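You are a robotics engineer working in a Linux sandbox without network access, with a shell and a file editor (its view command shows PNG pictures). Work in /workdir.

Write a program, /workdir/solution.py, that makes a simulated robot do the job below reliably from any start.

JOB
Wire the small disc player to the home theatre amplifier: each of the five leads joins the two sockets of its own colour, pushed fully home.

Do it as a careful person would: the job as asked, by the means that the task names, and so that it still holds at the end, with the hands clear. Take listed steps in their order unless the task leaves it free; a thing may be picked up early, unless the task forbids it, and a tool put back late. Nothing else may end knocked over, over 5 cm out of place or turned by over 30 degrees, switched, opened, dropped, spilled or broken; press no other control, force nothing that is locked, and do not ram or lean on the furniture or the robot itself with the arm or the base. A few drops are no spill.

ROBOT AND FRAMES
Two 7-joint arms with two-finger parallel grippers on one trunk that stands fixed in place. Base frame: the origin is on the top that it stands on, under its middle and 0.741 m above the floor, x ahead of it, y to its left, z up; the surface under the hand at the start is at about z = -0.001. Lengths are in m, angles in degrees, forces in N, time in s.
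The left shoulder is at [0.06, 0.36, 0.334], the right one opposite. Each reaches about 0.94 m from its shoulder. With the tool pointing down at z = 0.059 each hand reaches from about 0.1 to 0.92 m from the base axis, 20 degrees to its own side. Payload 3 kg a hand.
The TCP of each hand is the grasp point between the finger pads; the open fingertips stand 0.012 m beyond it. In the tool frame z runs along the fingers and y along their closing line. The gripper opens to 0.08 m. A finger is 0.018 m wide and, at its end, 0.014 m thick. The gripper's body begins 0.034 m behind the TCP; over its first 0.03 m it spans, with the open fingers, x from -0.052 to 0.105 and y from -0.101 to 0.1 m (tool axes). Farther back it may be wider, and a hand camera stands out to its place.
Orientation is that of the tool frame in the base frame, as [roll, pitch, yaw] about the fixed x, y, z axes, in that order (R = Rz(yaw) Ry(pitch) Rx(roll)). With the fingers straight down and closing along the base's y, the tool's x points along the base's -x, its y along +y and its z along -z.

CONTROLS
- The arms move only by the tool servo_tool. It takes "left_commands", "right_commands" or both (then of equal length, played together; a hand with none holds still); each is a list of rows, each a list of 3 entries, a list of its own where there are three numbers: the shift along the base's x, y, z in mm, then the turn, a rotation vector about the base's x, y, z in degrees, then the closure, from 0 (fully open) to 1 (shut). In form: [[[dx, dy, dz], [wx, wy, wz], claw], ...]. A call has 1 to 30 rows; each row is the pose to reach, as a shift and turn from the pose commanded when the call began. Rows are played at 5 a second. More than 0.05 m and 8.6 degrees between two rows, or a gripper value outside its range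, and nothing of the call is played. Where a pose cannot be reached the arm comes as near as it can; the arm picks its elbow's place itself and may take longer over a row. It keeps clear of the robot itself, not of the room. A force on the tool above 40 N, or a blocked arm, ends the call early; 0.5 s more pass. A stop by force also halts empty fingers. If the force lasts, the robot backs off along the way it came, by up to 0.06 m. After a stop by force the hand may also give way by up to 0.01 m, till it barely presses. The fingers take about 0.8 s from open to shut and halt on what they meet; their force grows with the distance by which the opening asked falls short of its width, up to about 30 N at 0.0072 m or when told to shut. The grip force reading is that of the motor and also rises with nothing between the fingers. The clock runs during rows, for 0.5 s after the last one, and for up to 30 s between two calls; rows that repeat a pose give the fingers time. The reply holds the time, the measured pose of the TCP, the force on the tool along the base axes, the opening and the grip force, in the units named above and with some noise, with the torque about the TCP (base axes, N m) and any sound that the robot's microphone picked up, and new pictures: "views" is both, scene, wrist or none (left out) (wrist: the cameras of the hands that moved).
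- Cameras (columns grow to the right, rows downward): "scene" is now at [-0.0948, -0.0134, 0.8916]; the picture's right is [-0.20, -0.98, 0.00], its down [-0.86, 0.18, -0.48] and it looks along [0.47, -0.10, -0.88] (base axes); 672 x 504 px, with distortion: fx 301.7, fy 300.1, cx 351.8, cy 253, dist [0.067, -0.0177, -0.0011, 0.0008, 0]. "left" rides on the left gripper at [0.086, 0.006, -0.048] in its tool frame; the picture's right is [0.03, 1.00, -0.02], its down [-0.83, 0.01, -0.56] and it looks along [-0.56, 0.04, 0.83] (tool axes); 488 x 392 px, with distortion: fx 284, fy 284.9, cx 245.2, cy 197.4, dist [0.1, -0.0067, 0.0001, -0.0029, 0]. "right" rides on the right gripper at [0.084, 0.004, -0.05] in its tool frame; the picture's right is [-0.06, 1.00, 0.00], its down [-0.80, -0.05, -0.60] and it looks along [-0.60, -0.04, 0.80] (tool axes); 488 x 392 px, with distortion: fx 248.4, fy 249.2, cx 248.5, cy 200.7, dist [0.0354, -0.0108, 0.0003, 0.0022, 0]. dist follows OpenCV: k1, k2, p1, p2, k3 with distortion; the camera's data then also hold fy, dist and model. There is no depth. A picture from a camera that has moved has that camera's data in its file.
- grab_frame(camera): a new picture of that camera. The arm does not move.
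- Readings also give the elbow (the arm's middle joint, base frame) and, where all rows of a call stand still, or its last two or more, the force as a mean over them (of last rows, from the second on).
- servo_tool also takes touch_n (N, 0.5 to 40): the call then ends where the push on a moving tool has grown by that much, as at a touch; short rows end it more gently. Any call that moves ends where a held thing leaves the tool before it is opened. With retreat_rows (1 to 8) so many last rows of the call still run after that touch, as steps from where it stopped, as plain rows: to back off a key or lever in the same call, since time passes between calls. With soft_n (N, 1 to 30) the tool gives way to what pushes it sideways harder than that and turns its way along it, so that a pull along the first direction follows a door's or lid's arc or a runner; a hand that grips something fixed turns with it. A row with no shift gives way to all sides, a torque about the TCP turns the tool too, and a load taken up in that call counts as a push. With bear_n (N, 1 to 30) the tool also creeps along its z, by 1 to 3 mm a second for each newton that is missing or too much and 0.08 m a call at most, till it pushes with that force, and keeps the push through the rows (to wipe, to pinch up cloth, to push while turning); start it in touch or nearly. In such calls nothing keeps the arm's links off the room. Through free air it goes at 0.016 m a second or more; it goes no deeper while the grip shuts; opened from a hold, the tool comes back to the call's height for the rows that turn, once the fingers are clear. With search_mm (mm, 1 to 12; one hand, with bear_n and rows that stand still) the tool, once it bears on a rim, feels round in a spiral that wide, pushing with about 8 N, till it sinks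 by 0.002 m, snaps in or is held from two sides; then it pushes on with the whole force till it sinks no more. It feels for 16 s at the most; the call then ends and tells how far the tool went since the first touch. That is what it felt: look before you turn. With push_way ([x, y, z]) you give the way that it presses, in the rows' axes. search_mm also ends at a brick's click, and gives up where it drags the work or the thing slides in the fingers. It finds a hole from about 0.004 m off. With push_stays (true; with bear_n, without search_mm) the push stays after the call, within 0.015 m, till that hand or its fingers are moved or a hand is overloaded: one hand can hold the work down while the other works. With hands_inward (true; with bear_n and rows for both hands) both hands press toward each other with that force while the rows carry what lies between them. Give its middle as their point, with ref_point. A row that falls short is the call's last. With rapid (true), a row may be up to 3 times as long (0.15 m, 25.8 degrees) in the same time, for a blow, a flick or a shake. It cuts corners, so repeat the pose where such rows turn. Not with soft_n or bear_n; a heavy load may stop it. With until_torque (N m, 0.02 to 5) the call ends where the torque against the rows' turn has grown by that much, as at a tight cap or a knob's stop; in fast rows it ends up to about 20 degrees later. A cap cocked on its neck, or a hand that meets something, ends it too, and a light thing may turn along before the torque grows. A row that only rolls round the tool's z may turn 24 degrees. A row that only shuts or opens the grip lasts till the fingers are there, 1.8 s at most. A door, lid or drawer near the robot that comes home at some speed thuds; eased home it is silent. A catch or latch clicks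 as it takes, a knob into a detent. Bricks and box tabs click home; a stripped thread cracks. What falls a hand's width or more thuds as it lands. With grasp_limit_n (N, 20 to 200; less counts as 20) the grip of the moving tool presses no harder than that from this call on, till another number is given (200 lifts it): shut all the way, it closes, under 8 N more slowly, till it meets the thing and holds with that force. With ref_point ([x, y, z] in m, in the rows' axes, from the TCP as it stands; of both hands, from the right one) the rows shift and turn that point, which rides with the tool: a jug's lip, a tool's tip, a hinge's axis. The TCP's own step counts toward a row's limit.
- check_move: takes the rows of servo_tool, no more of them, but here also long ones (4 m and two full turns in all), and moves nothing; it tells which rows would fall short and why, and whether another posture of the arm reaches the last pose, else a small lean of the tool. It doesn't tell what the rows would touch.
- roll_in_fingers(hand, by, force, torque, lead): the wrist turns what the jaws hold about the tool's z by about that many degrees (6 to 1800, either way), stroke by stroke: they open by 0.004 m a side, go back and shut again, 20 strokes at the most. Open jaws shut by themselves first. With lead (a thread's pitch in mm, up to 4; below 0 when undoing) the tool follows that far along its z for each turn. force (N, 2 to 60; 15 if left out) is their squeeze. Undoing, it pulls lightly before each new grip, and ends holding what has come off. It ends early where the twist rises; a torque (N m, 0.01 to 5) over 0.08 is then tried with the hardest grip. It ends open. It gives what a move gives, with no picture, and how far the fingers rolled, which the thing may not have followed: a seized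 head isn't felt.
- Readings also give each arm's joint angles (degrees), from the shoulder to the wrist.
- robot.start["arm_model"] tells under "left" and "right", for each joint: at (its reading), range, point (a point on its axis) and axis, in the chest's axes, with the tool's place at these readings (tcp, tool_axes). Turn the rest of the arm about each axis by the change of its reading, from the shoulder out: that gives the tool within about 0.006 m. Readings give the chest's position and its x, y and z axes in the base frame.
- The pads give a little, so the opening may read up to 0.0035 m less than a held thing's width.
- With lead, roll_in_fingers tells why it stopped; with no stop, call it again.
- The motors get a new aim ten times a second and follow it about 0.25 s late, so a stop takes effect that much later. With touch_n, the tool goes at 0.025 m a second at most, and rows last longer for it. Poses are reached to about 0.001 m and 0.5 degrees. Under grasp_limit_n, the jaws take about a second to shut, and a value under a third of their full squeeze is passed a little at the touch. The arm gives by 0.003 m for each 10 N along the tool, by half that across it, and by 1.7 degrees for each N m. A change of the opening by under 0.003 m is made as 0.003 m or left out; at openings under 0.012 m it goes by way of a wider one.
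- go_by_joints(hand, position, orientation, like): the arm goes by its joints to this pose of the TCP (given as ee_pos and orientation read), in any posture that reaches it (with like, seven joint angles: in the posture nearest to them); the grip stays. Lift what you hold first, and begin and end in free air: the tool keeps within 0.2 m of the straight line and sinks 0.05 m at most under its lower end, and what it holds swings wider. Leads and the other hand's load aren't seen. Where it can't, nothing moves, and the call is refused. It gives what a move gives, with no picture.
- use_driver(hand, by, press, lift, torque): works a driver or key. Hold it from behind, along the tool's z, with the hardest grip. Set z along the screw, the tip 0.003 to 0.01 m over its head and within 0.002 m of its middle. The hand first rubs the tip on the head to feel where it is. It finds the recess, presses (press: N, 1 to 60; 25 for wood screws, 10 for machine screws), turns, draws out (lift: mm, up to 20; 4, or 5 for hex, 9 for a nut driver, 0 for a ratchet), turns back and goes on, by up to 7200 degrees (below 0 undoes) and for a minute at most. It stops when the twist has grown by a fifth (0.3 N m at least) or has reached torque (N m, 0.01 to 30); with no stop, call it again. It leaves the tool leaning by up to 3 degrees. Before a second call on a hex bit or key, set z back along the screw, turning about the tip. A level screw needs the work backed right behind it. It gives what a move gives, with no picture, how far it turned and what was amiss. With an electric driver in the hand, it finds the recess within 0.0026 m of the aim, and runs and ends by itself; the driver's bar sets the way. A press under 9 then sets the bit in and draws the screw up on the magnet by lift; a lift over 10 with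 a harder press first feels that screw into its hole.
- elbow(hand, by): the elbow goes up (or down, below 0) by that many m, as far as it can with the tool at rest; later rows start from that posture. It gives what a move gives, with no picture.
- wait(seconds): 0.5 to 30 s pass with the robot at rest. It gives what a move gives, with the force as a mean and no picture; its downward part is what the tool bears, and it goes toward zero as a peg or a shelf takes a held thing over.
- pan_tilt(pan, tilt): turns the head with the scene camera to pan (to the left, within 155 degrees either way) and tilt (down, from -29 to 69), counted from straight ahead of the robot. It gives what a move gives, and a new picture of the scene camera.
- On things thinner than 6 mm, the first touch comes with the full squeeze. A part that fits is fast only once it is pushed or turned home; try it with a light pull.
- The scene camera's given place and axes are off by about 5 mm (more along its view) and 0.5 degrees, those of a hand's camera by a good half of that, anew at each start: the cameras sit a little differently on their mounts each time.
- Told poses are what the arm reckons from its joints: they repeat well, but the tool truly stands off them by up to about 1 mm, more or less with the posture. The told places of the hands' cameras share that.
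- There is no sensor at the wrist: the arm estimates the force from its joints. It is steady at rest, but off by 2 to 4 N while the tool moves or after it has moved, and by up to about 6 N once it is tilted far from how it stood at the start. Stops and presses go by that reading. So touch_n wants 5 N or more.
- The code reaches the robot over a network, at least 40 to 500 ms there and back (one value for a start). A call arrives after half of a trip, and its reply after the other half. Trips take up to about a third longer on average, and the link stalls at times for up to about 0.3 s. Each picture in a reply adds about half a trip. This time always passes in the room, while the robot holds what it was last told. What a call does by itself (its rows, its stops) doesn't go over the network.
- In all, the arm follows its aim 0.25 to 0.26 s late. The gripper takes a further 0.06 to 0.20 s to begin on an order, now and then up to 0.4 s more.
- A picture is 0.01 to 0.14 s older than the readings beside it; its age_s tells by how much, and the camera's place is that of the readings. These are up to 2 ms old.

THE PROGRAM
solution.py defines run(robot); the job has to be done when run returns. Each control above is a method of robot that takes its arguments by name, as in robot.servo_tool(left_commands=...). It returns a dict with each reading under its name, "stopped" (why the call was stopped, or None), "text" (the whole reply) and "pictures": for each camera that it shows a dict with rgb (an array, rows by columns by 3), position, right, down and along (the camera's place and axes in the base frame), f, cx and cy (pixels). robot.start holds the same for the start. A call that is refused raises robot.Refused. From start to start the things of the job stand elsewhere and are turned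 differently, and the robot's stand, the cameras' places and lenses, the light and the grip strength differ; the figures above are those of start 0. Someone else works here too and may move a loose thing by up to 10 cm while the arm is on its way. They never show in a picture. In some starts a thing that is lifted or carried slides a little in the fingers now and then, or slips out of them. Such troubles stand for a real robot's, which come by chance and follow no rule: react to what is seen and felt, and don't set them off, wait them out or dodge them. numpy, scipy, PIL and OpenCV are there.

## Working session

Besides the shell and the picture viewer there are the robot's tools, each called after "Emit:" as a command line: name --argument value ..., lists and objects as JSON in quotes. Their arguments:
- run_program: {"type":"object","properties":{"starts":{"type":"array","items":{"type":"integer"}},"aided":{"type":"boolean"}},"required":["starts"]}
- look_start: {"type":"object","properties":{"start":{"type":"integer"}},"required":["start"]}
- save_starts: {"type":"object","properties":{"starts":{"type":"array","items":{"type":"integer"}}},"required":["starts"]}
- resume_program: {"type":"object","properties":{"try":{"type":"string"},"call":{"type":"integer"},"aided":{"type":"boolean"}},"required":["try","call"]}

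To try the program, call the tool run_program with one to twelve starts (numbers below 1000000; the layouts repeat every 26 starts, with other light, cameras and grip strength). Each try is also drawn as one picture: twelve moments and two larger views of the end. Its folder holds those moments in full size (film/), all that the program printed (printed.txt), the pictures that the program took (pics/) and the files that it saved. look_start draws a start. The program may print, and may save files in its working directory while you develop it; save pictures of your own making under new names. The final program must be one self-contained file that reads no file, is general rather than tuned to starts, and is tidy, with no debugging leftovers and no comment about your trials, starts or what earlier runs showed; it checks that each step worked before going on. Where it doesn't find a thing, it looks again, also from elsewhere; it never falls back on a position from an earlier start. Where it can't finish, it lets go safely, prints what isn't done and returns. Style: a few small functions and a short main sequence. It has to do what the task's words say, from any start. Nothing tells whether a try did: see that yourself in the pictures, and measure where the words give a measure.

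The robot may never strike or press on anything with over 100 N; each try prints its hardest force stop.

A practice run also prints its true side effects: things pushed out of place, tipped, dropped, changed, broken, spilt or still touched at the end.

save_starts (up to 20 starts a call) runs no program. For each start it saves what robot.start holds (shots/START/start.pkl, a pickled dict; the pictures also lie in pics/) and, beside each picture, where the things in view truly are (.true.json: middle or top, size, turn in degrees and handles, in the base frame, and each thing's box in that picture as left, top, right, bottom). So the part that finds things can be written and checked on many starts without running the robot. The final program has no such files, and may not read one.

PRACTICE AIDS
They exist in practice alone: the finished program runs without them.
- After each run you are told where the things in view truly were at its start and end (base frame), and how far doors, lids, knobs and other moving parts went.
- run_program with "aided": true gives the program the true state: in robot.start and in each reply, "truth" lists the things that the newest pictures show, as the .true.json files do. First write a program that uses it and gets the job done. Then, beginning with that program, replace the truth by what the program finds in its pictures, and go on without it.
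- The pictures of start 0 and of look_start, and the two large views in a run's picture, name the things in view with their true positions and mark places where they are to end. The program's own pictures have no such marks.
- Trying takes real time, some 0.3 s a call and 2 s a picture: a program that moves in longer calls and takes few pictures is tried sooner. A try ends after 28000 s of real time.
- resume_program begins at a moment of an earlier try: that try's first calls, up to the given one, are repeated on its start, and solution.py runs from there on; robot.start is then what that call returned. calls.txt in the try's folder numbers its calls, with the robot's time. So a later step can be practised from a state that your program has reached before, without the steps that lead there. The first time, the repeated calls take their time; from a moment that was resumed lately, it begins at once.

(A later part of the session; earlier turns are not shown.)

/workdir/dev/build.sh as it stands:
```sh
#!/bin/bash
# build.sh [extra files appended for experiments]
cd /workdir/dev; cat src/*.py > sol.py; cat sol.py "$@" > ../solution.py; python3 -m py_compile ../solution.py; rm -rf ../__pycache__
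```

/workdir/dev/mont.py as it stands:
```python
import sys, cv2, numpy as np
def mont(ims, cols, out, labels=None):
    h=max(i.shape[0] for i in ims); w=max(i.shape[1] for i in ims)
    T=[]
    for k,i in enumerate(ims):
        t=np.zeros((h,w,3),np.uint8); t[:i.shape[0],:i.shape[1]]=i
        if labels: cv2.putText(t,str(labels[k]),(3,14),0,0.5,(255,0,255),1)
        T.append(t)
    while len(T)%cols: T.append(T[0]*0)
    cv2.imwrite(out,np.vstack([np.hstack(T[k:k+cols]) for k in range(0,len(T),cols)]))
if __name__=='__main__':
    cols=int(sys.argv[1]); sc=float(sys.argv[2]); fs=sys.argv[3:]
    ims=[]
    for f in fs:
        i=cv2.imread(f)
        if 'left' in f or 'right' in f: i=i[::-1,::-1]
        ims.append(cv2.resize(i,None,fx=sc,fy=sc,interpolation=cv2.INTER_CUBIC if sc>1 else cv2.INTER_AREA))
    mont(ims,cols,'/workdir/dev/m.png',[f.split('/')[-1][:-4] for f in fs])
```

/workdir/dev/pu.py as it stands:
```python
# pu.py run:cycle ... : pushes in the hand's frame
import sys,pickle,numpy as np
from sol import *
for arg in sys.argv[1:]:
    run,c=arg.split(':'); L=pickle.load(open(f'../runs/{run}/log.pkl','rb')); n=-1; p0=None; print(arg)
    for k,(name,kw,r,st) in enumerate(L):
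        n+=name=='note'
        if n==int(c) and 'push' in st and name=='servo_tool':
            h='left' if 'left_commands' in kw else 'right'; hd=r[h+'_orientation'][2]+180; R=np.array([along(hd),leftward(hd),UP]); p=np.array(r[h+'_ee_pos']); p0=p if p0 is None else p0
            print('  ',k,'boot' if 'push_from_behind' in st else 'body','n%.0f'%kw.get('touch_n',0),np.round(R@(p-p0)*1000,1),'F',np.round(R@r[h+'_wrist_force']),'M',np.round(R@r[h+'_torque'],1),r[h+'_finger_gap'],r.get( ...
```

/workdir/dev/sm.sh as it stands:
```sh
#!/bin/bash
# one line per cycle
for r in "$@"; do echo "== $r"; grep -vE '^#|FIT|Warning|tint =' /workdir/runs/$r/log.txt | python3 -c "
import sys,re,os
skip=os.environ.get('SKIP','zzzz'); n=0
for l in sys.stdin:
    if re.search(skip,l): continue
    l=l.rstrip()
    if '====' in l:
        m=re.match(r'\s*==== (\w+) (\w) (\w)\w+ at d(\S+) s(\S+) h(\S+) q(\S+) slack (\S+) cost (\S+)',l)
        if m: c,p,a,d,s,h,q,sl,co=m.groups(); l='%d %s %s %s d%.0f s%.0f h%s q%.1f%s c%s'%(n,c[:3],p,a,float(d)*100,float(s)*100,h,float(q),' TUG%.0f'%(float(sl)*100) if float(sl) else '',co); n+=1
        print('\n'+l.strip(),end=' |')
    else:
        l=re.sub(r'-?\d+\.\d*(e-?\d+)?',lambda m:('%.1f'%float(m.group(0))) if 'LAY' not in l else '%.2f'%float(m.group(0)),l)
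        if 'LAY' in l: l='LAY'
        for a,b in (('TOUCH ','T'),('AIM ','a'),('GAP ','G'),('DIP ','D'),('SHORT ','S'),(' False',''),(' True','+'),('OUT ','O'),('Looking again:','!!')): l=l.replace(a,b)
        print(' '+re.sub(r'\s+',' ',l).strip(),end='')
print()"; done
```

```bash
cd /workdir/dev && python3 pu.py 030_start16:-1; ./sm.sh 030_start16
```

```text
030_start16:-1
   3 body n0 [0. 0. 0.] F [-9. -2. -1.] M [-0.4 -0.1  0. ] 0.0099   
   4 body n0 [ 4.6 -1.5  0. ] F [-8. -4. -2.] M [-0.4 -0.  -0.1] 0.0099   
   5 body n0 [ 8.2 -2.5 -0.7] F [-10.  -3.   1.] M [-0.5 -0.2 -0. ] 0.0099   
   6 body n0 [12.1 -4.1 -0.7] F [-9. -6. -2.] M [-0.4 -0.2  0.4] 0.0099   
   7 body n0 [15.8 -5.5 -0.7] F [-8. -4. -3.] M [-0.5  0.1  0.4] 0.0101   
   8 body n0 [15.8 -5.6 -0.7] F [-2. -1. -2.] M [-0.5  0.1  0.3] 0.0101   
   18 boot n0 [-9.3 -9.1 -5.5] F [-6.  1.  2.] M [-0.1 -0.   0. ] 0.0053   
   19 boot n0 [-5.7 -9.1 -5.7] F [-9. -3.  2.] M [-0.3  0.  -0. ] 0.0053   
   20 boot n0 [ -2.7 -10.7  -5.4] F [-10.  -4.   3.] M [-0.4 -0.  -0. ] 0.0053   
   21 boot n0 [  1.7 -12.7  -5.4] F [-10.  -5.   2.] M [-0.3 -0.1  0. ] 0.0053   
   22 boot n0 [  5.5 -13.9  -5.2] F [-11.  -5.   2.] M [-0.3 -0.4  0.1] 0.0053   
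   23 boot n0 [  9.4 -15.1  -5.2] F [-10.  -3.   1.] M [-0.4 -0.1  0. ] 0.0053   
   24 boot n0 [  9.4 -15.1  -5.2] F [-3.  1. -1.] M [-0.5 -0.   0. ] 0.0053   
   34 boot n0 [  7.9 -19.3  -6. ] F [-7. -0.  1.] M [-0.2  0.  -0. ] 0.0053   
   35 boot n0 [ 12.1 -20.8  -5.7] F [-7. -0.  0.] M [-0.4 -0.2 -0.1] 0.0053   
   36 boot n0 [ 14.9 -21.4  -5.2] F [-10.  -3.   2.] M [-0.4 -0.2 -0.1] 0.0053   
   37 boot n0 [ 19.2 -22.7  -4.9] F [-9. -3.  1.] M [-0.5 -0.2 -0.2] 0.0053   
   38 boot n0 [ 22.1 -23.4  -5. ] F [-11.  -4.   3.] M [-0.4  0.  -0.1] 0.0053   
   39 boot n0 [ 27.  -24.5  -4.5] F [-10.  -2.  -0.] M [-0.3 -0.1  0. ] 0.0055   
   40 boot n0 [ 30.9 -25.3  -4.3] F [-10.  -4.   2.] M [-0.3 -0.2 -0. ] 0.0053   
   41 boot n0 [ 30.9 -25.4  -3.9] F [-0.  0. -3.] M [-0.4 -0.1  0. ] 0.0053   
   51 boot n0 [ 27.6 -31.8  -5.7] F [-6.  1.  1.] M [-0.2 -0.   0.1] 0.0053   
   52 boot n0 [ 30.5 -32.3  -4.9] F [-10.  -2.  -1.] M [-0.1 -0.1 -0. ] 0.0053   
   53 boot n0 [ 30.5 -32.3  -5.2] F [-20.  -3.   2.] M [-0.2 -0.2  0. ] 0.0053   
   54 boot n0 [ 33.9 -32.8  -5. ] F [-21.  -1.  -0.] M [-0.5 -0.   0.1] 0.0053 snap  
   55 boot n0 [ 35.8 -32.8  -5.2] F [-26.  -1.   2.] M [-0.4  0.1 -0.1] 0.0057   
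   56 boot n0 [ 36.  -33.6  -3.8] F [-5.  2. -0.] M [-0.3  0.1 -0.1] 0.0057   
== 030_start16
 BODY (False,) O5.2 q121 BOOT 5.3 O5.2 q128 BOOT 5.3 O4.0 q115 BOOT s 5.7 O-0.8 q120
```

```bash
cd /workdir/dev && df -h /workdir | tail -1 && nproc && ./build.sh dbg2.py dbg.py && cat src/d_plugs.py src/f_plan.py
```

```text
/dev/vda        252G  2.3G   79G   3% /
2
# ---------------------------------------------------------------- loose plugs

@dataclass
class Plug:
    """A loose plug, how clearly it shows (0: not at all), and its cable's course from `hidden` behind its boot."""
    colour: str
    middle: np.ndarray
    heading: float
    quality: float
    cable: np.ndarray = None
    hidden: float = 0.0

    def outline(self):
        body = lattice(np.linspace(-BODY_HALF, BODY_HALF, 9), [-0.005, 0.005], [0])
        axis = lattice(np.linspace(BOOT_END, PIN_END, 16), [0], [0])
        return placed(np.vstack([body, axis]), self.middle, self.heading)


class Chart:
    """A view redrawn from straight above, as how far each lead's colour stands out from the bench."""

    def __init__(self, view, centre, half_size, cell=0.001):
        self.view, self.corner, self.cell = view, centre - (half_size, half_size, 0), cell
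        steps = np.arange(0, 2 * half_size, cell)
        self.ground = self.corner + np.stack(np.meshgrid(steps, steps, [0.0], indexing="ij"), axis=-1)[:, :, 0]
        rgb = view.colour(self.ground)
        self.seen = ~np.isnan(rgb[..., 0])
        coarse = rgb[::5, ::5]
        coarse = coarse[tuple(ndimage.distance_transform_edt(~self.seen[::5, ::5], return_indices=True)[1])]
        bench = cv2.resize(ndimage.median_filter(coarse, size=(11, 11, 1)), rgb.shape[:2])
        gain = np.log(rgb.max(axis=-1) + 10) - np.log(bench.max(axis=-1) + 10)
        tint = tints(rgb)
        self.tint, excess = np.nan_to_num(tint), np.minimum(tint, tint - tints(bench))
        excess[..., 4] -= np.maximum(tint[..., :4].max(axis=-1) - 0.2, 0)
        self.layers = np.nan_to_num(np.dstack([excess / TYPICAL_TINT, -gain / 0.7])).astype(np.float32)

    def at(self, layer, points):
        cells = np.moveaxis((points - self.corner)[..., :2] / self.cell, -1, 0)
        return ndimage.map_coordinates(layer, cells, order=1)

    def plug_scores(self, colour, poses):
        """How like a plug each pose (x, y, heading) looks: a coloured body, a black boot, then the cable."""
        tint, dark = self.layers[..., COLOURS.index(colour)], self.layers[..., 5]

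        def mean(layer, ahead, aside):
            points = placed(lattice(ahead, aside, [0]) / 1000, poses * (1, 1, 0), poses[:, 2])
            return np.tanh(np.maximum(self.at(layer, points), 0)).mean(axis=1)

        body = np.minimum(mean(tint, [2, 5, 8, 11.5], [-4, -2, 2, 4]), mean(tint, [-2, -5, -8, -11.5], [-4, -2, 2, 4]))
        around = mean(tint, [-11, -6, 0, 6, 11], [-7.5, 7.5]) + mean(tint, [-18, -15, 15, 18], [-4, 4])
        boot, cable = mean(dark, [-20.5, -18, -15.5], [-1.2, 1.2]), mean(tint, [-26, -29, -32], [0])
        return body - around / 2 + (np.minimum(boot, body) + np.minimum(cable, body)) / 2

    def plugs(self, colour):
        """The few most plug-like things of this colour."""
        thick = ndimage.uniform_filter(np.minimum(self.layers[..., COLOURS.index(colour)], 1), 11)[::3, ::3]
        places = self.ground[::3, ::3][thick > 0.25][np.argsort(-thick[thick > 0.25])[:500]]
        guesses = (places[:, None] * (1, 1, 0) + lattice([0], [0], np.arange(0, 360, 12))).reshape(-1, 3)
        scores, found = self.plug_scores(colour, guesses), []
        while len(found) < 4 and np.any(scores > 0.45):
            best = guesses[np.argmax(scores)]
            pose, quality = climb(lambda poses: self.plug_scores(colour, poses), best, [0.001, 0.001, 3], 3)
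            found.append(Plug(colour, np.array([*pose[:2], self.corner[2]]), wrapped(pose[2]), quality))
            scores[length((guesses - best)[:, :2]) < 0.009] = 0
        return found

    def cables(self):
        """For each colour, points on the thin lines of that colour."""
        tint, disc = self.tint / CABLE_TINT, cv2.getStructuringElement(cv2.MORPH_ELLIPSE, (9, 9))
        ridges = np.dstack([cv2.morphologyEx(tint[..., k], cv2.MORPH_TOPHAT, disc) for k in range(5)])
        ridges = np.minimum(ridges, self.layers[..., :5] + (0.2, 0.2, 0.3, 0.1, 0))[::2, ::2]
        ridges[..., 4] = np.minimum(ridges[..., 4], 0.36)
        found = ridges.max(axis=-1) > 0.35
        return {colour: self.ground[::2, ::2][found & (ridges.argmax(axis=-1) == k)] for k, colour in enumerate(COLOURS)}

    def remoteness(self, points):
        """How far each point lies from below the camera; very far where the camera does not see it."""
        return length((points - self.view.origin)[:, :2]) + (self.at(np.float32(self.seen), points) < 0.5)


def follow(points, start, heading, span):
    """A course in centimetre steps along the cable that leaves this place, as far as its points go."""
    tree, turns = cKDTree(points[:, :2]), np.arange(-48.0, 49.0, 6.0)

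    def nearness(places):
        return np.exp(-(tree.query(places[..., :2], k=3)[0].mean(axis=-1) / 0.003) ** 2)

    paths, headings, scores = start[None, None], np.array([heading]), np.zeros(1)
    for _ in range(round(span / 0.01)):
        headings, paths = (headings[:, None] + turns).ravel(), np.repeat(paths, len(turns), axis=0)
        stretch = placed(lattice([0.005, 0.01], [0], [0]), paths[:, -1], headings)
        fresh = length(paths - stretch[:, -1:]).min(axis=1) > 0.006
        scores = (scores[:, None] - (turns / 60) ** 2).ravel() + fresh * nearness(stretch).mean(axis=1)
        best = np.argsort(-scores)[:150]
        paths, headings, scores = np.hstack([paths, stretch[:, -1:]])[best], headings[best], scores[best]
    return paths[0, :max(np.argmax(np.cumsum(nearness(paths[0]) - 0.35)) + 1, 4)]


def distinct(plugs, count):
    """The best few of these sightings that are convincing and not of the same plug."""
    kept = []
    for plug in sorted(plugs, key=lambda plug: -plug.quality):
        if plug.quality > 0.75 and not any(
                abs((plug.middle - other.middle) @ leftward(other.heading)) < 0.009
                and length(plug.middle - other.middle) < 0.02 for other in kept):
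            kept.append(plug)
    return kept[:count]


# ---------------------------------------------------------------- planning

# Points on the fingers, the body and the camera of a hand, in tool axes.
HAND = np.vstack([lattice([-0.009, 0.009], [-0.024, 0, 0.024], [0.012, -0.01]),
                  lattice([-0.032, 0.032], np.linspace(-0.1, 0.1, 11), [-0.034, -0.07, -0.11]),
                  lattice([-0.052, 0.07, 0.105], [-0.045, 0, 0.045], [-0.045, -0.08])])
FORBIDDEN = 100.0


@dataclass
class Grip:
    """Where an arm takes a lead: by the plug's body, or by the cable `slack` behind the plug's middle."""
    arm: Arm
    spot: np.ndarray
    heading: float
    slack: float = 0.0
    lean: float = LEAN
    opening: float = 0.018
    cost: float = 0.0


def tip_drop(lean):
    """How far the fingertips reach below the grasp point."""
    return 0.012 * np.cos(np.radians(lean)) + 0.009 * np.sin(np.radians(lean))


def hand_room(bench, spots, headings, lean):
    """How far a hand that touches the top there stays from the boxes, their plugs and the robot's stand."""
    blocks = [(np.array([0.0, y, 0.0]), 0.0, (x, half, 1.0))
              for x, y, half in ((0.07, 0, 0.06), (0.16, SHOULDER[1], 0.11), (0.16, -SHOULDER[1], 0.11))]
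    for panel in bench.panels:
        blocks.append((panel.middle + BOX_DEPTH / 2 * along(panel.heading), panel.heading,
                       (BOX_DEPTH / 2, BOX_HALF_WIDTH, BOX_HEIGHT - SOCKET_HEIGHT)))
        blocks += [(panel.socket(colour), panel.heading, (0.04, 0.008, 0.006)) for colour in panel.filled]
    hand = placed(tool_rotation(0, lean).apply(HAND), spots * (1, 1, 0) + (bench.top + tip_drop(lean)) * UP, headings)
    return np.min([(np.abs((hand - centre) @ np.array([along(heading), leftward(heading), UP]).T) - half_size)
                   .max(axis=-1).min(axis=-1) for centre, heading, half_size in blocks], axis=0)


def clutter_around(bench, plug):
    """Everything on the bench but this plug and the first stretch of its cable."""
    own = np.vstack([plug.outline(), *np.linspace(plug.cable[:-1], plug.cable[1:], 5)])
    cables = np.vstack(list(bench.cables.values()))
    foreign = cables[cKDTree(own[:, :2]).query(cables[:, :2])[0] > 0.0045]
    others = [other.outline() for other in bench.plugs if other.quality and other is not plug]
    return cKDTree(np.vstack([foreign, *others])[:, :2])


def finger_room(clutter, spots, headings, opening):
    """How far the open fingers stay from the clutter."""
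    footprint = lattice(np.linspace(-0.008, 0.009, 7), np.linspace(-1, 1, 15) * (opening / 2 + 0.012), [0])
    return clutter.query(placed(footprint, spots, headings)[..., :2], distance_upper_bound=0.04)[0].min(axis=-1)


def carrying_strain(arm, spots, headings, panel, colour):
    at_socket = arm.strain(panel.socket(colour) - 0.05 * along(panel.heading), panel.heading)
    return np.maximum(arm.strain(spots, headings), at_socket)


def possible_grips(bench, plug, panel):
    """Ways to take this end. Cheapest is the plug's body if it lies free, then a free bit of cable near it."""
    clutter, tried, grips = clutter_around(bench, plug), bench.tried[plug.colour], []
    for arm in bench.arms:
        if plug.quality:
            grips.append(Grip(arm, plug.middle - GRIP_BACK * along(plug.heading), plug.heading))
        for k, skew in itertools.product(range(2, len(plug.cable) - 1), (0, -25, 25)):
            heading = heading_of(plug.cable[k - 1] - plug.cable[k + 1]) + skew
            slack = plug.hidden + 0.01 * k - BOOT_END
            grips.append(Grip(arm, plug.cable[k], heading, slack, 0.0, 0.012, 1.8 + 8 * slack + abs(skew) / 50))
    for grip in grips:
        room = finger_room(clutter, grip.spot, grip.heading, grip.opening)
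        if grip.slack:
            strain = grip.arm.strain(grip.spot, grip.heading)
            grip.cost += np.interp(room, [0.002, 0.008], [0.8, 0]) + 0.5 * len(tried)
        else:
            strain = carrying_strain(grip.arm, grip.spot, grip.heading, panel, plug.colour)
        grip.cost += (strain + 5 * (room < 0.0028) + 5 * sum(length(grip.spot - spot) < 0.015 for spot in tried)
                      + FORBIDDEN * (strain > 1 or hand_room(bench, grip.spot, grip.heading, grip.lean) < 0.005))
    return [grip for grip in grips if grip.cost < FORBIDDEN]


def destination(bench, plug):
    """The box for this end. The left strand of a loose lead goes to the left box, so that no loop forms."""
    panels, ends = bench.open_panels(plug.colour), [end for end in bench.plugs if end.colour == plug.colour]
    if len(panels) == 1:
        return panels[0]
    centre = np.median(np.vstack([bench.cables[plug.colour], plug.cable]), axis=0)
    other = next((end.cable[:14].mean(axis=0) for end in ends if end is not plug), centre)
    onward = np.mean([end.middle for end in ends], axis=0) - centre if len(ends) == 2 else 0.0
    left = leftward(heading_of(onward + 0.05 * along(bench.heading)))
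    return panels[0] if (plug.cable[:14].mean(axis=0) - other) @ left > 0 else panels[1]


def next_step(bench):
    """The plug to deal with next, its box and its grip; None if there is none.

    Lead by lead from the middle of the bench outward, and first the end that moves away from the other one.
    """
    def cost(step):
        plug, panel, grip = step
        outward = abs(np.mean([bench.left_of_middle(end.middle) for end in bench.plugs if end.colour == plug.colour]))
        if len(bench.open_panels(plug.colour)) == 1:
            return grip.cost
        away = (panel.socket(plug.colour) - plug.middle) @ leftward(bench.heading) * (1 if panel is bench.panels[0] else -1)
        return grip.cost + 8 + 25 * outward + np.interp(away, [0, 0.08], [3.5, 0])

    ends = [(plug, destination(bench, plug)) for plug in bench.plugs]
    return min([(*end, grip) for end in ends for grip in possible_grips(bench, *end)], key=cost, default=None)


def lift_allowed(bench, plug, grip, spots):
    """How high a held lead can go above these spots without pulling on its plugged end; 0 if too far off."""
    heights = np.full(spots.shape[:-1], np.clip(0.09 + 0.8 * grip.slack, TRAVEL_HEIGHT, 0.2))
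    for panel in bench.panels:
        if plug.colour in panel.filled:
            away = length((spots - panel.socket(plug.colour) + 0.035 * along(panel.heading))[..., :2])
            spare = (0.78 * (CABLE_LENGTH - grip.slack)) ** 2 - away ** 2
            heights = np.minimum(heights, (spare > 0) * (SOCKET_HEIGHT + np.sqrt(np.abs(spare))))
    return heights


def free_place(bench, plug, panel, grip):
    """A spot and heading to lay a held lead down at, so that its plug is easy to pick up."""
    poses = lattice(np.arange(-0.32, -0.08, 0.015), np.arange(-0.33, 0.34, 0.015), np.arange(-80, 81, 20))
    spots, headings = placed(poses * (1, 1, 0), bench.point(0, 0, 0), bench.heading), bench.heading + poses[:, 2]
    middles, clutter = spots + min(grip.slack, 0.13) * along(headings), clutter_around(bench, plug)
    next_strain = np.min([carrying_strain(arm, middles, headings, panel, plug.colour) for arm in bench.arms], axis=0)
    natural = heading_of(middles - plug.cable[:17][-1]) if grip.slack else bench.heading
    costs = (np.interp(finger_room(clutter, middles, headings, 0.018), [0, 0.012, 0.04], [5, 1.5, 0])
             + np.interp(finger_room(clutter, spots, headings, grip.opening), [0, 0.01], [0.7, 0])
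             + np.interp(hand_room(bench, middles, headings, LEAN), [0.01, 0.02, 0.05], [6, 1, 0])
             + np.interp(next_strain, [0.7, 1], [0, 3]) + 3 * (np.abs(bench.left_of_middle(middles)) > 0.27)
             + 4 * np.abs(bench.left_of_middle(middles) - bench.left_of_middle(panel.socket(plug.colour)))
             + np.interp(lift_allowed(bench, plug, grip, spots), [0.06, TRAVEL_HEIGHT], [FORBIDDEN, 0])
             + FORBIDDEN * ((hand_room(bench, spots, headings, grip.lean) < 0.02) | (grip.arm.strain(spots, headings) > 0.95))
             + 5 * length((spots - grip.arm.position)[:, :2]) + np.abs(wrapped(headings - natural)) / 60
             + sum(length(spots - spot) < 0.03 for spot in bench.tried[plug.colour]))
    return spots[np.argmin(costs)], headings[np.argmin(costs)]
```

Emit:
run_program --starts '[78,27,29,30,32,33,34,38]'

```text
start 78: the program ran to its end; ended at 1625 s after 1020 calls; force stops 0; side effects: none; picture: runs/031_start78/film.png
truly, at the start (base frame, m): green signal lead middle [0.305, 0.131, 0.002]; green signal plug middle [0.406, 0.216, 0.004], turned 117.0 degrees; green signal plug middle [0.432, 0.165, 0.004], turned 115.0 degrees; white signal lead middle [0.247, 0.046, 0.002]; white signal plug middle [0.364, 0.101, 0.004], turned 101.0 degrees; white signal plug middle [0.378, 0.057, 0.005], turned 107.0 degrees; yellow signal lead middle [0.289, 0.02, 0.002]; yellow signal plug middle [0.429, 0.016, 0.004], turned 76.0 degrees; yellow signal plug middle [0.398, -0.037, 0.004], turned 81.0 degrees; red signal lead middle [0.298, -0.092, 0.001]; red signal plug middle [0.434, -0.104, 0.004], turned 72.0 degrees; red signal plug middle [0.4, -0.177, 0.004], turned 74.0 degrees; blue signal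 lead middle [0.294, -0.355, 0.001]; blue signal plug middle [0.368, -0.275, 0.004], turned 95.0 degrees; blue signal plug middle [0.434, -0.303, 0.004], turned 120.0 degrees; small disc player middle [0.584, 0.094, 0.032], turned -92.0 degrees
truly, at the end (base frame, m): green signal lead middle [0.387, -0.051, 0.026]; green signal plug middle [0.489, 0.093, 0.038], turned 90.0 degrees; green signal plug middle [0.47, -0.217, 0.038], turned 85.0 degrees; white signal lead middle [0.322, -0.021, 0.014]; white signal plug middle [0.246, -0.071, 0.015], turned -100.0 degrees; white signal plug middle [0.423, 0.018, 0.007], turned 105.0 degrees; yellow signal lead middle [0.365, -0.074, 0.014]; yellow signal plug middle [0.487, 0.018, 0.038], turned 89.0 degrees; yellow signal plug middle [0.473, -0.18, 0.038], turned 84.0 degrees; red signal lead middle [0.371, 0.018, 0.017]; red signal plug middle [0.49, 0.131, 0.038], turned 89.0 degrees; red signal plug middle [0.481, -0.105, 0.038], turned 84.0 degrees; blue signal lead middle [0.38, -0.087, 0.026]; blue signal plug middle [0.488, 0.055, 0.038], turned 90.0 degrees; blue signal plug middle [0.466, -0.254, 0.038], turned 83.0 degrees; home theatre amplifier middle [0.573, -0.189, 0.046], turned -95.0 degrees

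start 27: the program ran to its end; ended at 1453 s after 946 calls; force stops 0; side effects: none; picture: runs/031_start27/film.png
truly, at the start (base frame, m): green signal lead middle [0.333, 0.255, -0.006]; green signal plug middle [0.47, 0.243, -0.003], turned 83.0 degrees; green signal plug middle [0.447, 0.217, -0.003], turned 82.0 degrees; white signal lead middle [0.245, 0.099, -0.005]; white signal plug middle [0.4, 0.136, -0.003], turned 86.0 degrees; white signal plug middle [0.336, 0.016, -0.003], turned 87.0 degrees; yellow signal lead middle [0.309, 0.03, -0.006]; yellow signal plug middle [0.441, 0.026, -0.003], turned 76.0 degrees; yellow signal plug middle [0.427, -0.03, -0.003], turned 76.0 degrees; red signal lead middle [0.242, -0.131, -0.006]; red signal plug middle [0.319, -0.033, -0.003], turned 110.0 degrees; red signal plug middle [0.386, -0.116, -0.003], turned 98.0 degrees; blue signal lead middle [0.266, -0.315, -0.006]; blue signal plug middle [0.342, -0.245, -0.003], turned 107.0 degrees; blue signal plug middle [0.394, -0.245, -0.003], turned 143.0 degrees; home theatre amplifier middle [0.549, -0.161, 0.04], turned -102.0 degrees
truly, at the end (base frame, m): green signal lead middle [0.372, -0.011, 0.042]; green signal plug middle [0.498, 0.128, 0.032], turned 82.0 degrees; green signal plug middle [0.443, -0.178, 0.032], turned 78.0 degrees; white signal lead middle [0.388, 0.067, 0.01]; white signal plug middle [0.509, 0.204, 0.032], turned 82.0 degrees; white signal plug middle [0.458, -0.103, 0.032], turned 78.0 degrees; yellow signal lead middle [0.362, -0.024, 0.029]; yellow signal plug middle [0.486, 0.052, 0.032], turned 81.0 degrees; yellow signal plug middle [0.45, -0.141, 0.032], turned 78.0 degrees; red signal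 lead middle [0.385, 0.071, 0.012]; red signal plug middle [0.503, 0.166, 0.032], turned 82.0 degrees; red signal plug middle [0.466, -0.066, 0.032], turned -102.0 degrees; blue signal lead middle [0.367, -0.038, 0.012]; blue signal plug middle [0.492, 0.09, 0.032], turned 82.0 degrees; blue signal plug middle [0.435, -0.216, 0.032], turned 78.0 degrees; home theatre amplifier middle [0.55, -0.162, 0.04], turned -102.0 degrees
All ten plugs are home.

start 29: the program ran to its end; ended at 1502 s after 949 calls; force stops 0; side effects: none; picture: runs/031_start29/film.png
truly, at the start (base frame, m): green signal lead middle [0.204, -0.106, -0.003]; green signal plug middle [0.209, 0.017, -0.002], turned 177.0 degrees; green signal plug middle [0.255, 0.016, -0.002], turned 149.0 degrees; white signal lead middle [0.231, -0.128, -0.003]; white signal plug middle [0.321, -0.026, -0.002], turned 124.0 degrees; white signal plug middle [0.35, -0.076, -0.002], turned 121.0 degrees; yellow signal lead middle [0.319, -0.268, -0.004]; yellow signal plug middle [0.364, -0.143, -0.002], turned 148.0 degrees; yellow signal plug middle [0.414, -0.174, -0.002], turned 148.0 degrees; red signal lead middle [0.347, -0.286, 0.0]; red signal plug middle [0.487, -0.208, -0.002], turned 105.0 degrees; red signal plug middle [0.454, -0.331, -0.002], turned 104.0 degrees; blue signal lead middle [0.425, -0.396, -0.005]; blue signal plug middle [0.555, -0.36, -0.002], turned 108.0 degrees; blue signal plug middle [0.549, -0.394, -0.002], turned 99.0 degrees; small disc player middle [0.434, 0.074, 0.027], turned -56.0 degrees
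truly, at the end (base frame, m): green signal lead middle [0.384, -0.169, 0.022]; green signal plug middle [0.361, 0.024, 0.034], turned 124.0 degrees; green signal plug middle [0.551, -0.258, 0.033], turned -55.0 degrees; white signal lead middle [0.337, -0.101, 0.012]; white signal plug middle [0.317, 0.088, 0.033], turned 125.0 degrees; white signal plug middle [0.505, -0.194, 0.033], turned 125.0 degrees; yellow signal lead middle [0.38, -0.193, 0.02]; yellow signal plug middle [0.406, -0.041, 0.033], turned 124.0 degrees; yellow signal plug middle [0.528, -0.226, 0.033], turned 126.0 degrees; red signal lead middle [0.357, -0.093, 0.03]; red signal plug middle [0.482, -0.162, 0.033], turned -54.0 degrees; red signal plug middle [0.339, 0.056, 0.033], turned 124.0 degrees; blue signal lead middle [0.416, -0.195, 0.025]; blue signal plug middle [0.384, -0.009, 0.033], turned 125.0 degrees; blue signal plug middle [0.574, -0.29, 0.033], turned 124.0 degrees; home theatre amplifier middle [0.613, -0.165, 0.041], turned -54.0 degrees
All ten plugs are home.

start 30: the program ran to its end; ended at 1498 s after 968 calls; force stops 0; side effects: none; picture: runs/031_start30/film.png
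truly, at the start (base frame, m): green signal lead middle [0.152, -0.04, 0.0]; green signal plug middle [0.185, 0.088, 0.003], turned 153.0 degrees; green signal plug middle [0.237, 0.062, 0.003], turned 153.0 degrees; white signal lead middle [0.196, -0.06, 0.002]; white signal plug middle [0.316, -0.015, 0.003], turned 75.0 degrees; white signal plug middle [0.329, -0.082, 0.003], turned 104.0 degrees; yellow signal lead middle [0.321, -0.282, 0.001]; yellow signal plug middle [0.347, -0.165, 0.003], turned 139.0 degrees; yellow signal plug middle [0.449, -0.2, 0.003], turned 123.0 degrees; red signal lead middle [0.354, -0.25, 0.0]; red signal plug middle [0.428, -0.133, 0.003], turned 130.0 degrees; red signal plug middle [0.482, -0.207, 0.003], turned 125.0 degrees; blue signal lead middle [0.43, -0.382, 0.0]; blue signal plug middle [0.507, -0.271, 0.003], turned 129.0 degrees; blue signal plug middle [0.544, -0.322, 0.003], turned 142.0 degrees; home theatre amplifier middle [0.627, -0.149, 0.045], turned -55.0 degrees
truly, at the end (base frame, m): green signal lead middle [0.4, -0.129, 0.021]; green signal plug middle [0.39, 0.053, 0.038], turned -58.0 degrees; green signal plug middle [0.566, -0.23, 0.038], turned 121.0 degrees; white signal lead middle [0.36, -0.074, 0.021]; white signal plug middle [0.35, 0.117, 0.038], turned 123.0 degrees; white signal plug middle [0.526, -0.166, 0.038], turned 121.0 degrees; yellow signal lead middle [0.388, -0.161, 0.012]; yellow signal plug middle [0.43, -0.011, 0.038], turned 122.0 degrees; yellow signal plug middle [0.546, -0.198, 0.038], turned 122.0 degrees; red signal lead middle [0.348, -0.081, 0.015]; red signal plug middle [0.37, 0.085, 0.038], turned 122.0 degrees; red signal plug middle [0.506, -0.134,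 0.038], turned 122.0 degrees; blue signal lead middle [0.42, -0.169, 0.021]; blue signal plug middle [0.41, 0.021, 0.038], turned 122.0 degrees; blue signal plug middle [0.586, -0.262, 0.038], turned 121.0 degrees; home theatre amplifier middle [0.632, -0.145, 0.045], turned -58.0 degrees
All ten plugs are home.

start 32: the program ran to its end; ended at 1347 s after 952 calls; force stops 1, the hardest at 40 N; side effects: none; picture: runs/031_start32/film.png
truly, at the start (base frame, m): green signal lead middle [0.24, 0.237, 0.003]; green signal plug middle [0.351, 0.31, 0.006], turned 111.0 degrees; green signal plug middle [0.372, 0.256, 0.006], turned 111.0 degrees; white signal lead middle [0.182, 0.144, 0.004]; white signal plug middle [0.288, 0.155, 0.006], turned 49.0 degrees; white signal plug middle [0.318, 0.083, 0.006], turned 73.0 degrees; yellow signal lead middle [0.276, 0.007, 0.002]; yellow signal plug middle [0.426, 0.044, 0.006], turned 70.0 degrees; yellow signal plug middle [0.372, -0.044, 0.006], turned 103.0 degrees; red signal lead middle [0.278, -0.128, 0.002]; red signal plug middle [0.412, -0.103, 0.006], turned 119.0 degrees; red signal plug middle [0.398, -0.14, 0.006], turned 96.0 degrees; blue signal lead middle [0.243, -0.191, 0.004]; blue signal plug middle [0.4, -0.184, 0.006], turned 60.0 degrees; blue signal plug middle [0.317, -0.277, 0.006], turned 104.0 degrees; small disc player middle [0.54, 0.169, 0.035], turned -88.0 degrees
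truly, at the end (base frame, m): green signal lead middle [0.402, 0.007, 0.041]; green signal plug middle [0.448, 0.168, 0.042], turned 92.0 degrees; green signal plug middle [0.458, -0.165, 0.042], turned 90.0 degrees; white signal lead middle [0.365, 0.077, 0.019]; white signal plug middle [0.445, 0.247, 0.042], turned 92.0 degrees; white signal plug middle [0.456, -0.086, 0.042], turned 91.0 degrees; yellow signal lead middle [0.342, -0.033, 0.016]; yellow signal plug middle [0.45, 0.088, 0.042], turned 92.0 degrees; yellow signal plug middle [0.457, -0.126, 0.042], turned 92.0 degrees; red signal lead middle [0.34, 0.084, 0.021]; red signal plug middle [0.446, 0.207, 0.042], turned 92.0 degrees; red signal plug middle [0.455, -0.047, 0.042], turned 91.0 degrees; blue signal lead middle [0.363, -0.043, 0.022]; blue signal plug middle [0.449, 0.128, 0.042], turned 92.0 degrees; blue signal plug middle [0.46, -0.205, 0.042], turned 92.0 degrees; home theatre amplifier middle [0.563, -0.123, 0.05], turned -88.0 degrees
All ten plugs are home.

start 33: the program ran to its end; ended at 1101 s after 724 calls; force stops 0; side effects: none; picture: runs/031_start33/film.png
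truly, at the start (base frame, m): green signal lead middle [0.229, 0.121, -0.005]; green signal plug middle [0.334, 0.179, -0.003], turned 85.0 degrees; green signal plug middle [0.363, 0.145, -0.003], turned 128.0 degrees; white signal lead middle [0.276, 0.069, -0.006]; white signal plug middle [0.407, 0.093, -0.003], turned 88.0 degrees; white signal plug middle [0.405, 0.035, -0.003], turned 88.0 degrees; yellow signal lead middle [0.26, -0.105, -0.005]; yellow signal plug middle [0.365, -0.024, -0.003], turned 114.0 degrees; yellow signal plug middle [0.389, -0.077, -0.003], turned 115.0 degrees; red signal lead middle [0.285, -0.189, -0.003]; red signal plug middle [0.38, -0.177, -0.003], turned 68.0 degrees; red signal plug middle [0.434, -0.19, -0.003], turned 116.0 degrees; blue signal lead middle [0.289, -0.253, -0.004]; blue signal plug middle [0.41, -0.251, -0.003], turned 92.0 degrees; blue signal plug middle [0.421, -0.297, -0.003], turned 75.0 degrees; small disc player middle [0.582, 0.091, 0.026], turned -90.0 degrees
truly, at the end (base frame, m): green signal lead middle [0.369, -0.082, 0.012]; green signal plug middle [0.466, 0.073, 0.033], turned 99.0 degrees; green signal plug middle [0.479, -0.222, 0.033], turned 89.0 degrees; white signal lead middle [0.368, 0.001, 0.009]; white signal plug middle [0.454, 0.15, 0.033], turned 99.0 degrees; white signal plug middle [0.481, -0.144, 0.032], turned 89.0 degrees; yellow signal lead middle [0.359, -0.098, 0.006]; yellow signal plug middle [0.478, -0.005, 0.032], turned 99.0 degrees; yellow signal plug middle [0.48, -0.183, 0.032], turned 89.0 degrees; red signal lead middle [0.409, -0.032, 0.032]; red signal plug middle [0.46, 0.111, 0.033], turned -81.0 degrees; red signal plug middle [0.481, -0.105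, 0.032], turned -91.0 degrees; blue signal lead middle [0.373, -0.118, 0.011]; blue signal plug middle [0.472, 0.034, 0.033], turned 99.0 degrees; blue signal plug middle [0.478, -0.261, 0.033], turned 89.0 degrees; home theatre amplifier middle [0.584, -0.185, 0.04], turned -91.0 degrees
All ten plugs are home.

start 34: the program ran to its end; ended at 1740 s after 1073 calls; force stops 0; side effects: none; picture: runs/031_start34/film.png
truly, at the start (base frame, m): green signal lead middle [0.275, 0.373, -0.001]; green signal plug middle [0.397, 0.278, 0.003], turned 41.0 degrees; green signal plug middle [0.333, 0.297, 0.003], turned 70.0 degrees; white signal lead middle [0.248, 0.171, -0.001]; white signal plug middle [0.378, 0.141, 0.003], turned 64.0 degrees; white signal plug middle [0.353, 0.088, 0.003], turned 64.0 degrees; yellow signal lead middle [0.255, 0.021, -0.001]; yellow signal plug middle [0.386, 0.056, 0.003], turned 106.0 degrees; yellow signal plug middle [0.383, -0.009, 0.003], turned 80.0 degrees; red signal lead middle [0.219, -0.156, -0.001]; red signal plug middle [0.323, -0.114, 0.003], turned 105.0 degrees; red signal plug middle [0.368, -0.168, 0.003], turned 80.0 degrees; blue signal lead middle [0.283, -0.209, -0.001]; blue signal plug middle [0.412, -0.211, 0.003], turned 74.0 degrees; blue signal plug middle [0.407, -0.245, 0.003], turned 60.0 degrees; small disc player middle [0.524, 0.194, 0.032], turned -89.0 degrees
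truly, at the end (base frame, m): green signal lead middle [0.385, 0.03, 0.026]; green signal plug middle [0.442, -0.171, 0.039], turned 90.0 degrees; white signal lead middle [0.345, 0.045, 0.024]; white signal plug middle [0.369, 0.212, 0.046], turned 117.0 degrees; white signal plug middle [0.442, -0.092, 0.039], turned 90.0 degrees; yellow signal lead middle [0.359, -0.045, 0.026]; yellow signal plug middle [0.439, 0.069, 0.04], turned 116.0 degrees; yellow signal plug middle [0.442, -0.132, 0.038], turned 90.0 degrees; red signal lead middle [0.357, 0.018, 0.028]; red signal plug middle [0.386, 0.176, 0.044], turned 117.0 degrees; red signal plug middle [0.441, -0.052, 0.039], turned -90.0 degrees; blue signal lead middle [0.363, -0.063, 0.031]; blue signal plug middle [0.421, 0.105, 0.042], turned 118.0 degrees; blue signal plug middle [0.442, -0.211, 0.039], turned -90.0 degrees; home theatre amplifier middle [0.548, -0.131, 0.047], turned -90.0 degrees; small disc player middle [0.499, 0.188, 0.036], turned -64.0 degrees

start 38: the program ran to its end; ended at 1642 s after 1049 calls; force stops 0; side effects: none; picture: runs/031_start38/film.png
truly, at the start (base frame, m): green signal lead middle [0.281, 0.238, 0.002]; green signal plug middle [0.424, 0.186, 0.005], turned 65.0 degrees; green signal plug middle [0.361, 0.181, 0.005], turned 88.0 degrees; white signal lead middle [0.232, 0.148, 0.002]; white signal plug middle [0.376, 0.139, 0.005], turned 81.0 degrees; white signal plug middle [0.326, 0.064, 0.005], turned 63.0 degrees; yellow signal lead middle [0.269, -0.026, 0.002]; yellow signal plug middle [0.387, -0.027, 0.005], turned 94.0 degrees; yellow signal plug middle [0.4, -0.07, 0.005], turned 74.0 degrees; red signal lead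 middle [0.239, -0.142, 0.003]; red signal plug middle [0.354, -0.089, 0.005], turned 119.0 degrees; red signal plug middle [0.375, -0.148, 0.005], turned 93.0 degrees; blue signal lead middle [0.298, -0.209, 0.002]; blue signal plug middle [0.423, -0.248, 0.005], turned 76.0 degrees; blue signal plug middle [0.392, -0.303, 0.005], turned 47.0 degrees; small disc player middle [0.559, 0.097, 0.033], turned -89.0 degrees
truly, at the end (base frame, m): green signal lead middle [0.37, -0.046, 0.022]; green signal plug middle [0.483, 0.108, 0.039], turned 84.0 degrees; green signal plug middle [0.441, -0.218, 0.039], turned 81.0 degrees; white signal lead middle [0.379, 0.029, 0.02]; white signal plug middle [0.491, 0.182, 0.039], turned 84.0 degrees; white signal plug middle [0.452, -0.143, 0.039], turned 81.0 degrees; yellow signal lead middle [0.348, -0.051, 0.014]; yellow signal plug middle [0.475, 0.033, 0.039], turned 84.0 degrees; yellow signal plug middle [0.447, -0.181, 0.039], turned 81.0 degrees; red signal lead middle [0.367, 0.032, 0.017]; red signal plug middle [0.487, 0.145, 0.039], turned 84.0 degrees; red signal plug middle [0.458, -0.106, 0.039], turned 82.0 degrees; blue signal lead middle [0.363, -0.073, 0.025]; blue signal plug middle [0.479, 0.07, 0.039], turned 84.0 degrees; blue signal plug middle [0.435, -0.255, 0.039], turned 80.0 degrees; home theatre amplifier middle [0.546, -0.195, 0.047], turned -98.0 degrees
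All ten plugs are home.
```

```bash
cd /workdir/dev && ./sm.sh 031_start78 031_start34 | sed -E 's/ q[0-9]+//g' | cut -c1-330; tail -c 700 ../runs/031_start78/printed.txt; tail -c 500 ../runs/031_start34/printed.txt
```

```text
== 031_start78

0 yel A l d9 s-0 h-4.4 c0.6 | O0.7 T0.1 G9.7 D-5.0 LAY !! the yellow plug sits askew in the fingers.
1 red P l d5 s-6 h-14.4 c0.5 | O2.3 T-0.2 G9.7 D1.0 S5.7 S6.1 O0.8
2 red A l d9 s-13 h-57.3 TUG4 c2.4 | a2.7 T0.2 G2.3 LAY
3 red A l d14 s-8 h-51.3 c0.6 | O0.3 T0.0 G9.7 D1.0 S4.6 S4.8 O-0.0
4 yel P l d7 s6 h1.4 c0.6 | O0.5 T0.0 G10.1 D0.0 S4.2 S4.2 O-0.3
5 yel A l d16 s-18 h-57.4 c0.6 | O2.3 T0.2 G10.1 D1.5 S10.4 S10.4 D-0.5 S2.9 S3.9 O-1.0
6 whi A r d8 s8 h29.3 TUG8 c3.2 | a0.6 T-0.1 G2.7 LAY TAUT
7 gre A l d7 s20 h24.3 c0.6 | O0.5 T-0.2 G9.7 D1.0 S12.2 S12.2 D0.5 S12.4 S12.4 D0.0 S12.2 S12.2 D0.5 S7.7 S8.3 O-0.3
8 gre P r d12 s18 h70.2 c0.6 | O1.0 T-0.1 G10.1 D0.0 S4.5 S5.2 O-0.0
9 whi P r d8 s6 h48.4 TUG13 c5.2 | a-1.6 T0.3 G2.3 LAY TAUT
10 whi P r d8 s6 h48.3 TUG4 c4.2 | a0.9 T0.2 G3.5 LAY TAUT
11 whi A r d12 s-1 h26.0 c5.6 | !! the white plug is not where it was seen.
12 whi P r d12 s-1 h28.0 TUG16 c5.4 | a-4.0 T0.1 G0.0 !! the white lead is not alone in the fingers.
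13 blu P l d10 s-24 h11.3 c0.8 | O1.0 T0.2 G9.7 D0.5 S2.6 S3.3 O0.8
14 blu A l d7 s-22 h-64.0 TUG11 c3.7 | a0.9 T3.2 G0.0 !! the blue lead is not alone in the fingers.
15 blu A l d4 s-24 h-63.2 TUG25 c4.9 | a3.0 T3.2 G2.3 !! the fingers took another cable than the blue one.
16 blu A l d5 s-24 h-57.2 TUG9 c9.5 | a0.8 T3.2 G0.0 !! the blue lead is not alone in the fingers.
17 blu A l d6 s-21 h-58.0 TUG12 c10.5 | a2.2 T-0.1 G1.6 LAY
18 blu A l d15 s-22 h-71.3 c0.6 | O1.0 T-0.2 G9.7 D0.5 S8.4 S8.4 O0.5
19 whi A r d10 s0 h42.2 c5.6 | !! the white plug is not where it was seen.
20 whi A r d10 s0 h44.2 c10.6 | !! the white plug is not where it was seen.
21 whi A r d10 s0 h44.2 TUG6 c12.3 | a-3.0 T8.0 !! something lies beside the white lead.
22 whi A r d10 s1 h51.1 c15.6 | O-2.5 T6.3 !! something lies beside the white lead.
23 whi A r d10 s1 h52.2 TUG4 c18.0 | a-8.3 T6.4 G2.0 LAY
24 whi A r d18 s10 h49.1 c5.6 | O-0.7 T2.8 G9.7 D-7.5 LAY !! the white plug sits askew in the fingers.
25 whi A l d25 s-5 h-14.8 c5.6 | !! the white plug is not where it was seen.
26 whi A l d25 s-5 h-15.8 c5.6 | !! the white plug is not where it was seen.
27 whi A l d25 s-5 h-14.8 TUG4 c9.6 | !! the white cable is not where it was seen.
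28 whi A l d25 s-5 h-13.8 c10.6 | !! the white plug is not where it was seen.
29 whi A l d25 s-5 h-14.8 TUG4 c15.5 | !! the white cable is not where it was seen.
30 whi A l d25 s-5 h-14.8 c15.6 | !! the white plug is not where it was seen.
31 whi P l d25 s-5 h-15.8 TUG4 c21.5 | !! the white cable is not where it was seen.
32 whi A l d25 s-5 h-15.8 c25.6 | !! the white plug is not where it was seen.
33 whi A l d25 s-5 h-15.8 TUG4 c27.6 | !! the white cable is not where it was seen.
34 whi A l d25 s-5 h-14.8 c30.6 | !! the white plug is not where it was seen.
35 whi A l d25 s-5 h-14.8 c30.6 | !! the white plug is not where it was seen.
36 whi P l d25 s-5 h-15.8 TUG4 c34.0 | !! the white cable is not where it was seen.
37 whi A l d25 s-5 h-14.8 c35.6 | !! the white plug is not where it was seen.
38 whi A l d25 s-5 h-14.8 TUG4 c40.0 | !! the white cable is not where it was seen.
39 whi A l d25 s-5 h-14.8 TUG4 c45.4 | !! the white cable is not where it was seen.
40 whi A l d25 s-5 h-13.8 c40.6 | !! the white plug is not where it was seen.
41 whi A l d25 s-5 h-13.8 c50.6 | !! the white plug is not where it was seen.
42 whi P l d25 s-5 h-15.8 TUG4 c52.2 | !! the white cable is not where it was seen.
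43 whi A l d25 s-5 h-15.8 c55.6 | !! the white plug is not where it was seen.
44 whi A l d25 s-5 h-13.8 c55.6 | !! the white plug is not where it was seen. Leads that are not done: white.
== 031_start34

0 yel A l d6 s-4 h-10.2 c0.6 | O2.3 T0.1 G10.7 D0.5 S5.7 S5.7 O1.5
1 yel P r d5 s2 h26.1 TUG4 c2.6 | a0.5 T-0.7 G2.1 LAY
2 yel P r d16 s7 h75.0 c0.6 | O2.8 T-0.8 G10.7 D-1.0 S5.2 S5.2 O2.3 BOOT 5.7 O1.5
3 whi A r d9 s6 h-31.2 TUG4 c3.0 | a2.2 T-0.2 G1.8 LAY
4 whi A l d12 s-4 h-43.5 c0.6 | O2.3 T0.6 G10.9 D6.5 S3.6 S4.0 O1.5
5 whi P r d6 s12 h34.5 TUG5 c2.9 | a-0.9 T-0.4 G1.8 LAY
6 whi P r d18 s14 h79.4 c0.7 | O3.3 T-0.5 G10.9 D0.0 S5.5 S5.2 O6.2 BOOT s 6.0 O1.2
7 red P l d13 s-15 h19.2 c0.9 | O3.3 T0.4 G10.7 D1.0 S4.7 S6.4 O2.3 BOOT p 1.8 O1.5
8 red A l d9 s-15 h-79.0 TUG10 c3.1 | a1.0 T0.0 G1.8 LAY
9 red A r d11 s9 h-162.1 TUG18 c4.1 | a-1.2 T-0.6 G2.3 LAY
10 red A l d10 s13 h67.1 TUG14 c4.9 | a13.2 T0.0 G1.3 !! the fingers took another cable than the red one.
11 blu P l d2 s-23 h-20.9 TUG8 c3.1 | a2.1 T0.6 G1.8 LAY
12 red A r d11 s4 h-4.1 c0.7 | O3.0 !! the right hand did not get where it was sent.
13 red A l d11 s4 h-6.0 c5.7 | O3.0 !! the left hand did not get where it was sent.
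14 red A r d11 s4 h-6.0 TUG15 c6.5 | a-0.1 T-0.2 G2.1 LAY
15 red A l d12 s3 h-22.2 c5.7 | O3.0 T0.1 G10.7 D-3.0 S13.0 S13.0 D-2.0 S12.9 S12.9 D-2.5 S4.3 S4.3 O2.8 BOOT p 6.0 O2.0
16 blu P l d11 s-6 h21.0 TUG6 c3.7 | a0.5 T0.1 G2.3 LAY
17 blu A l d1 s-25 h-5.1 c0.7 | O-0.3 T0.2 G10.7 D0.5 S4.6 S4.4 O2.3 BOOT 6.0 O2.0
18 blu P r d7 s-13 h105.0 c0.9 | ONone T-0.8 G10.7 LAY !! a row of sockets does not show where it should.
19 blu P l d14 s-5 h14.1 c0.9 | O1.3 T0.7 G10.9 D0.5 S3.7 S4.0 O12.0 BOOT 6.0 O8.5 BOOT 6.0 O8.5 BOOT 5.7 O7.8 BOOT 5.7 O7.8 BOOT s 5.7 O2.5
20 gre A r d7 s26 h-44.2 c1.0 | O3.5 T-0.8 G10.7 D-2.0 S11.2 S11.2 D-2.0 S14.3 S14.3 D-2.0 S13.0 S13.0 D-2.0 S9.6 S9.2 O2.3 BOOT p 6.0 O2.0
==== inspect | O2.3 ONone O2.0 O2.3 O1.5 O1.7 O2.0 O1.7 O2.8 O1.7
==== inspect | O2.8 ONone O1.7 O1.2 O2.5 O2.0 O2.0 O1.7 O2.8 O2.0
==== inspect | O2.3 ONone O2.0 O2.0 O1.7 O1.7 O2.0 O1.7 O2.8 O1.7
==== inspect | O2.5 ONone O1.7 O1.7 O1.7 O2.0 O2.0 O1.7 O2.8 O1.7 Leads that are not done: green.
```

```bash
cd /workdir/dev && cat pl.py && python3 pl.py 1.2 031_start78@0,1,4,6,7,9,11,19,25
```

```text
# pl.py run [slice] [mm/px]: surveys with the plan that followed
import sys,rl,cv2,numpy as np
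from sol import *
from mont import mont
ims=[];lab=[]
cell=float(sys.argv[1])/1000
for arg in sys.argv[2:]:
    run,_,sl=arg.partition('@')
    L=rl.load(run); rob=rl.Fake(L); arms={h:Arm(rob,h) for h in('left','right')}; V=[];I=[];LB=[]
    notes=[(k,x[3]) for k,x in enumerate(L) if x[0]=='note']
    for k,(n,kw,r,st) in enumerate(L):
        if isinstance(r,str): continue
        if 'left_ee_pos' in r: last=r
        if n=='grab_frame' and 'survey' in st:
            h=kw['camera']; a=arms[h]; a.read(last); V.append(View(r['pictures'][h],a.rotation.apply(a.camera_offset)))
            if len(V)<2: continue
            if I and k-kprev<8: kprev=k; V=[]; continue
            kprev=k; N=next((x for j,x in notes if k<j<k+15),None); M=N or notes[-1][1]
            hd=np.mean([p['heading'] for p in M['panels']]); c=np.mean([p['middle'] for p in M['panels']],0); c[2]=M['top']+AXIS_HEIGHT
            A=np.arange(0.04,-0.32,-cell); B=np.arange(0.37,-0.37,-cell)
            g=placed(lattice(A,B,[0]),c,hd).reshape(len(A),len(B),3)
            i=[np.nan_to_num(v.colour(g)) for v in V]; i[0][:,len(B)//2:]=i[1][:,len(B)//2:]; im=np.ascontiguousarray(i[0].astype(np.uint8)[:,:,::-1]); V=[]
            px=lambda P:np.round(np.stack([(0.37-(P-c)@leftward(hd))/cell,(0.04-(P-c)@along(hd))/cell],-1)).astype(np.int32)
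            if N:
                gr=N['grip']; w=gr['opening']/2+0.012
                cv2.polylines(im,[px(placed(np.array([[-.008,-w,0],[.01,-w,0],[.01,w,0],[-.008,w,0]]),gr['spot'],gr['heading']))],True,(255,255,0),1)
                for p in N['plugs']: cv2.circle(im,tuple(map(int,px(p['middle']+0.026*along(p['heading'])))),2,(255,0,255),-1)
            I.append(im); LB.append(f'{run[9:]}:{k}')
    if sl:
        idx=list(range(len(I)))[slice(*[int(x) if x else None for x in sl.split(':')])] if ':' in sl else [int(x) for x in sl.split(',')]
        I=[I[j] for j in idx]; LB=[LB[j] for j in idx]
    ims+=I; lab+=LB
mont(ims,max(1,min(len(ims),1600//ims[0].shape[1])),'m.png',lab)
```

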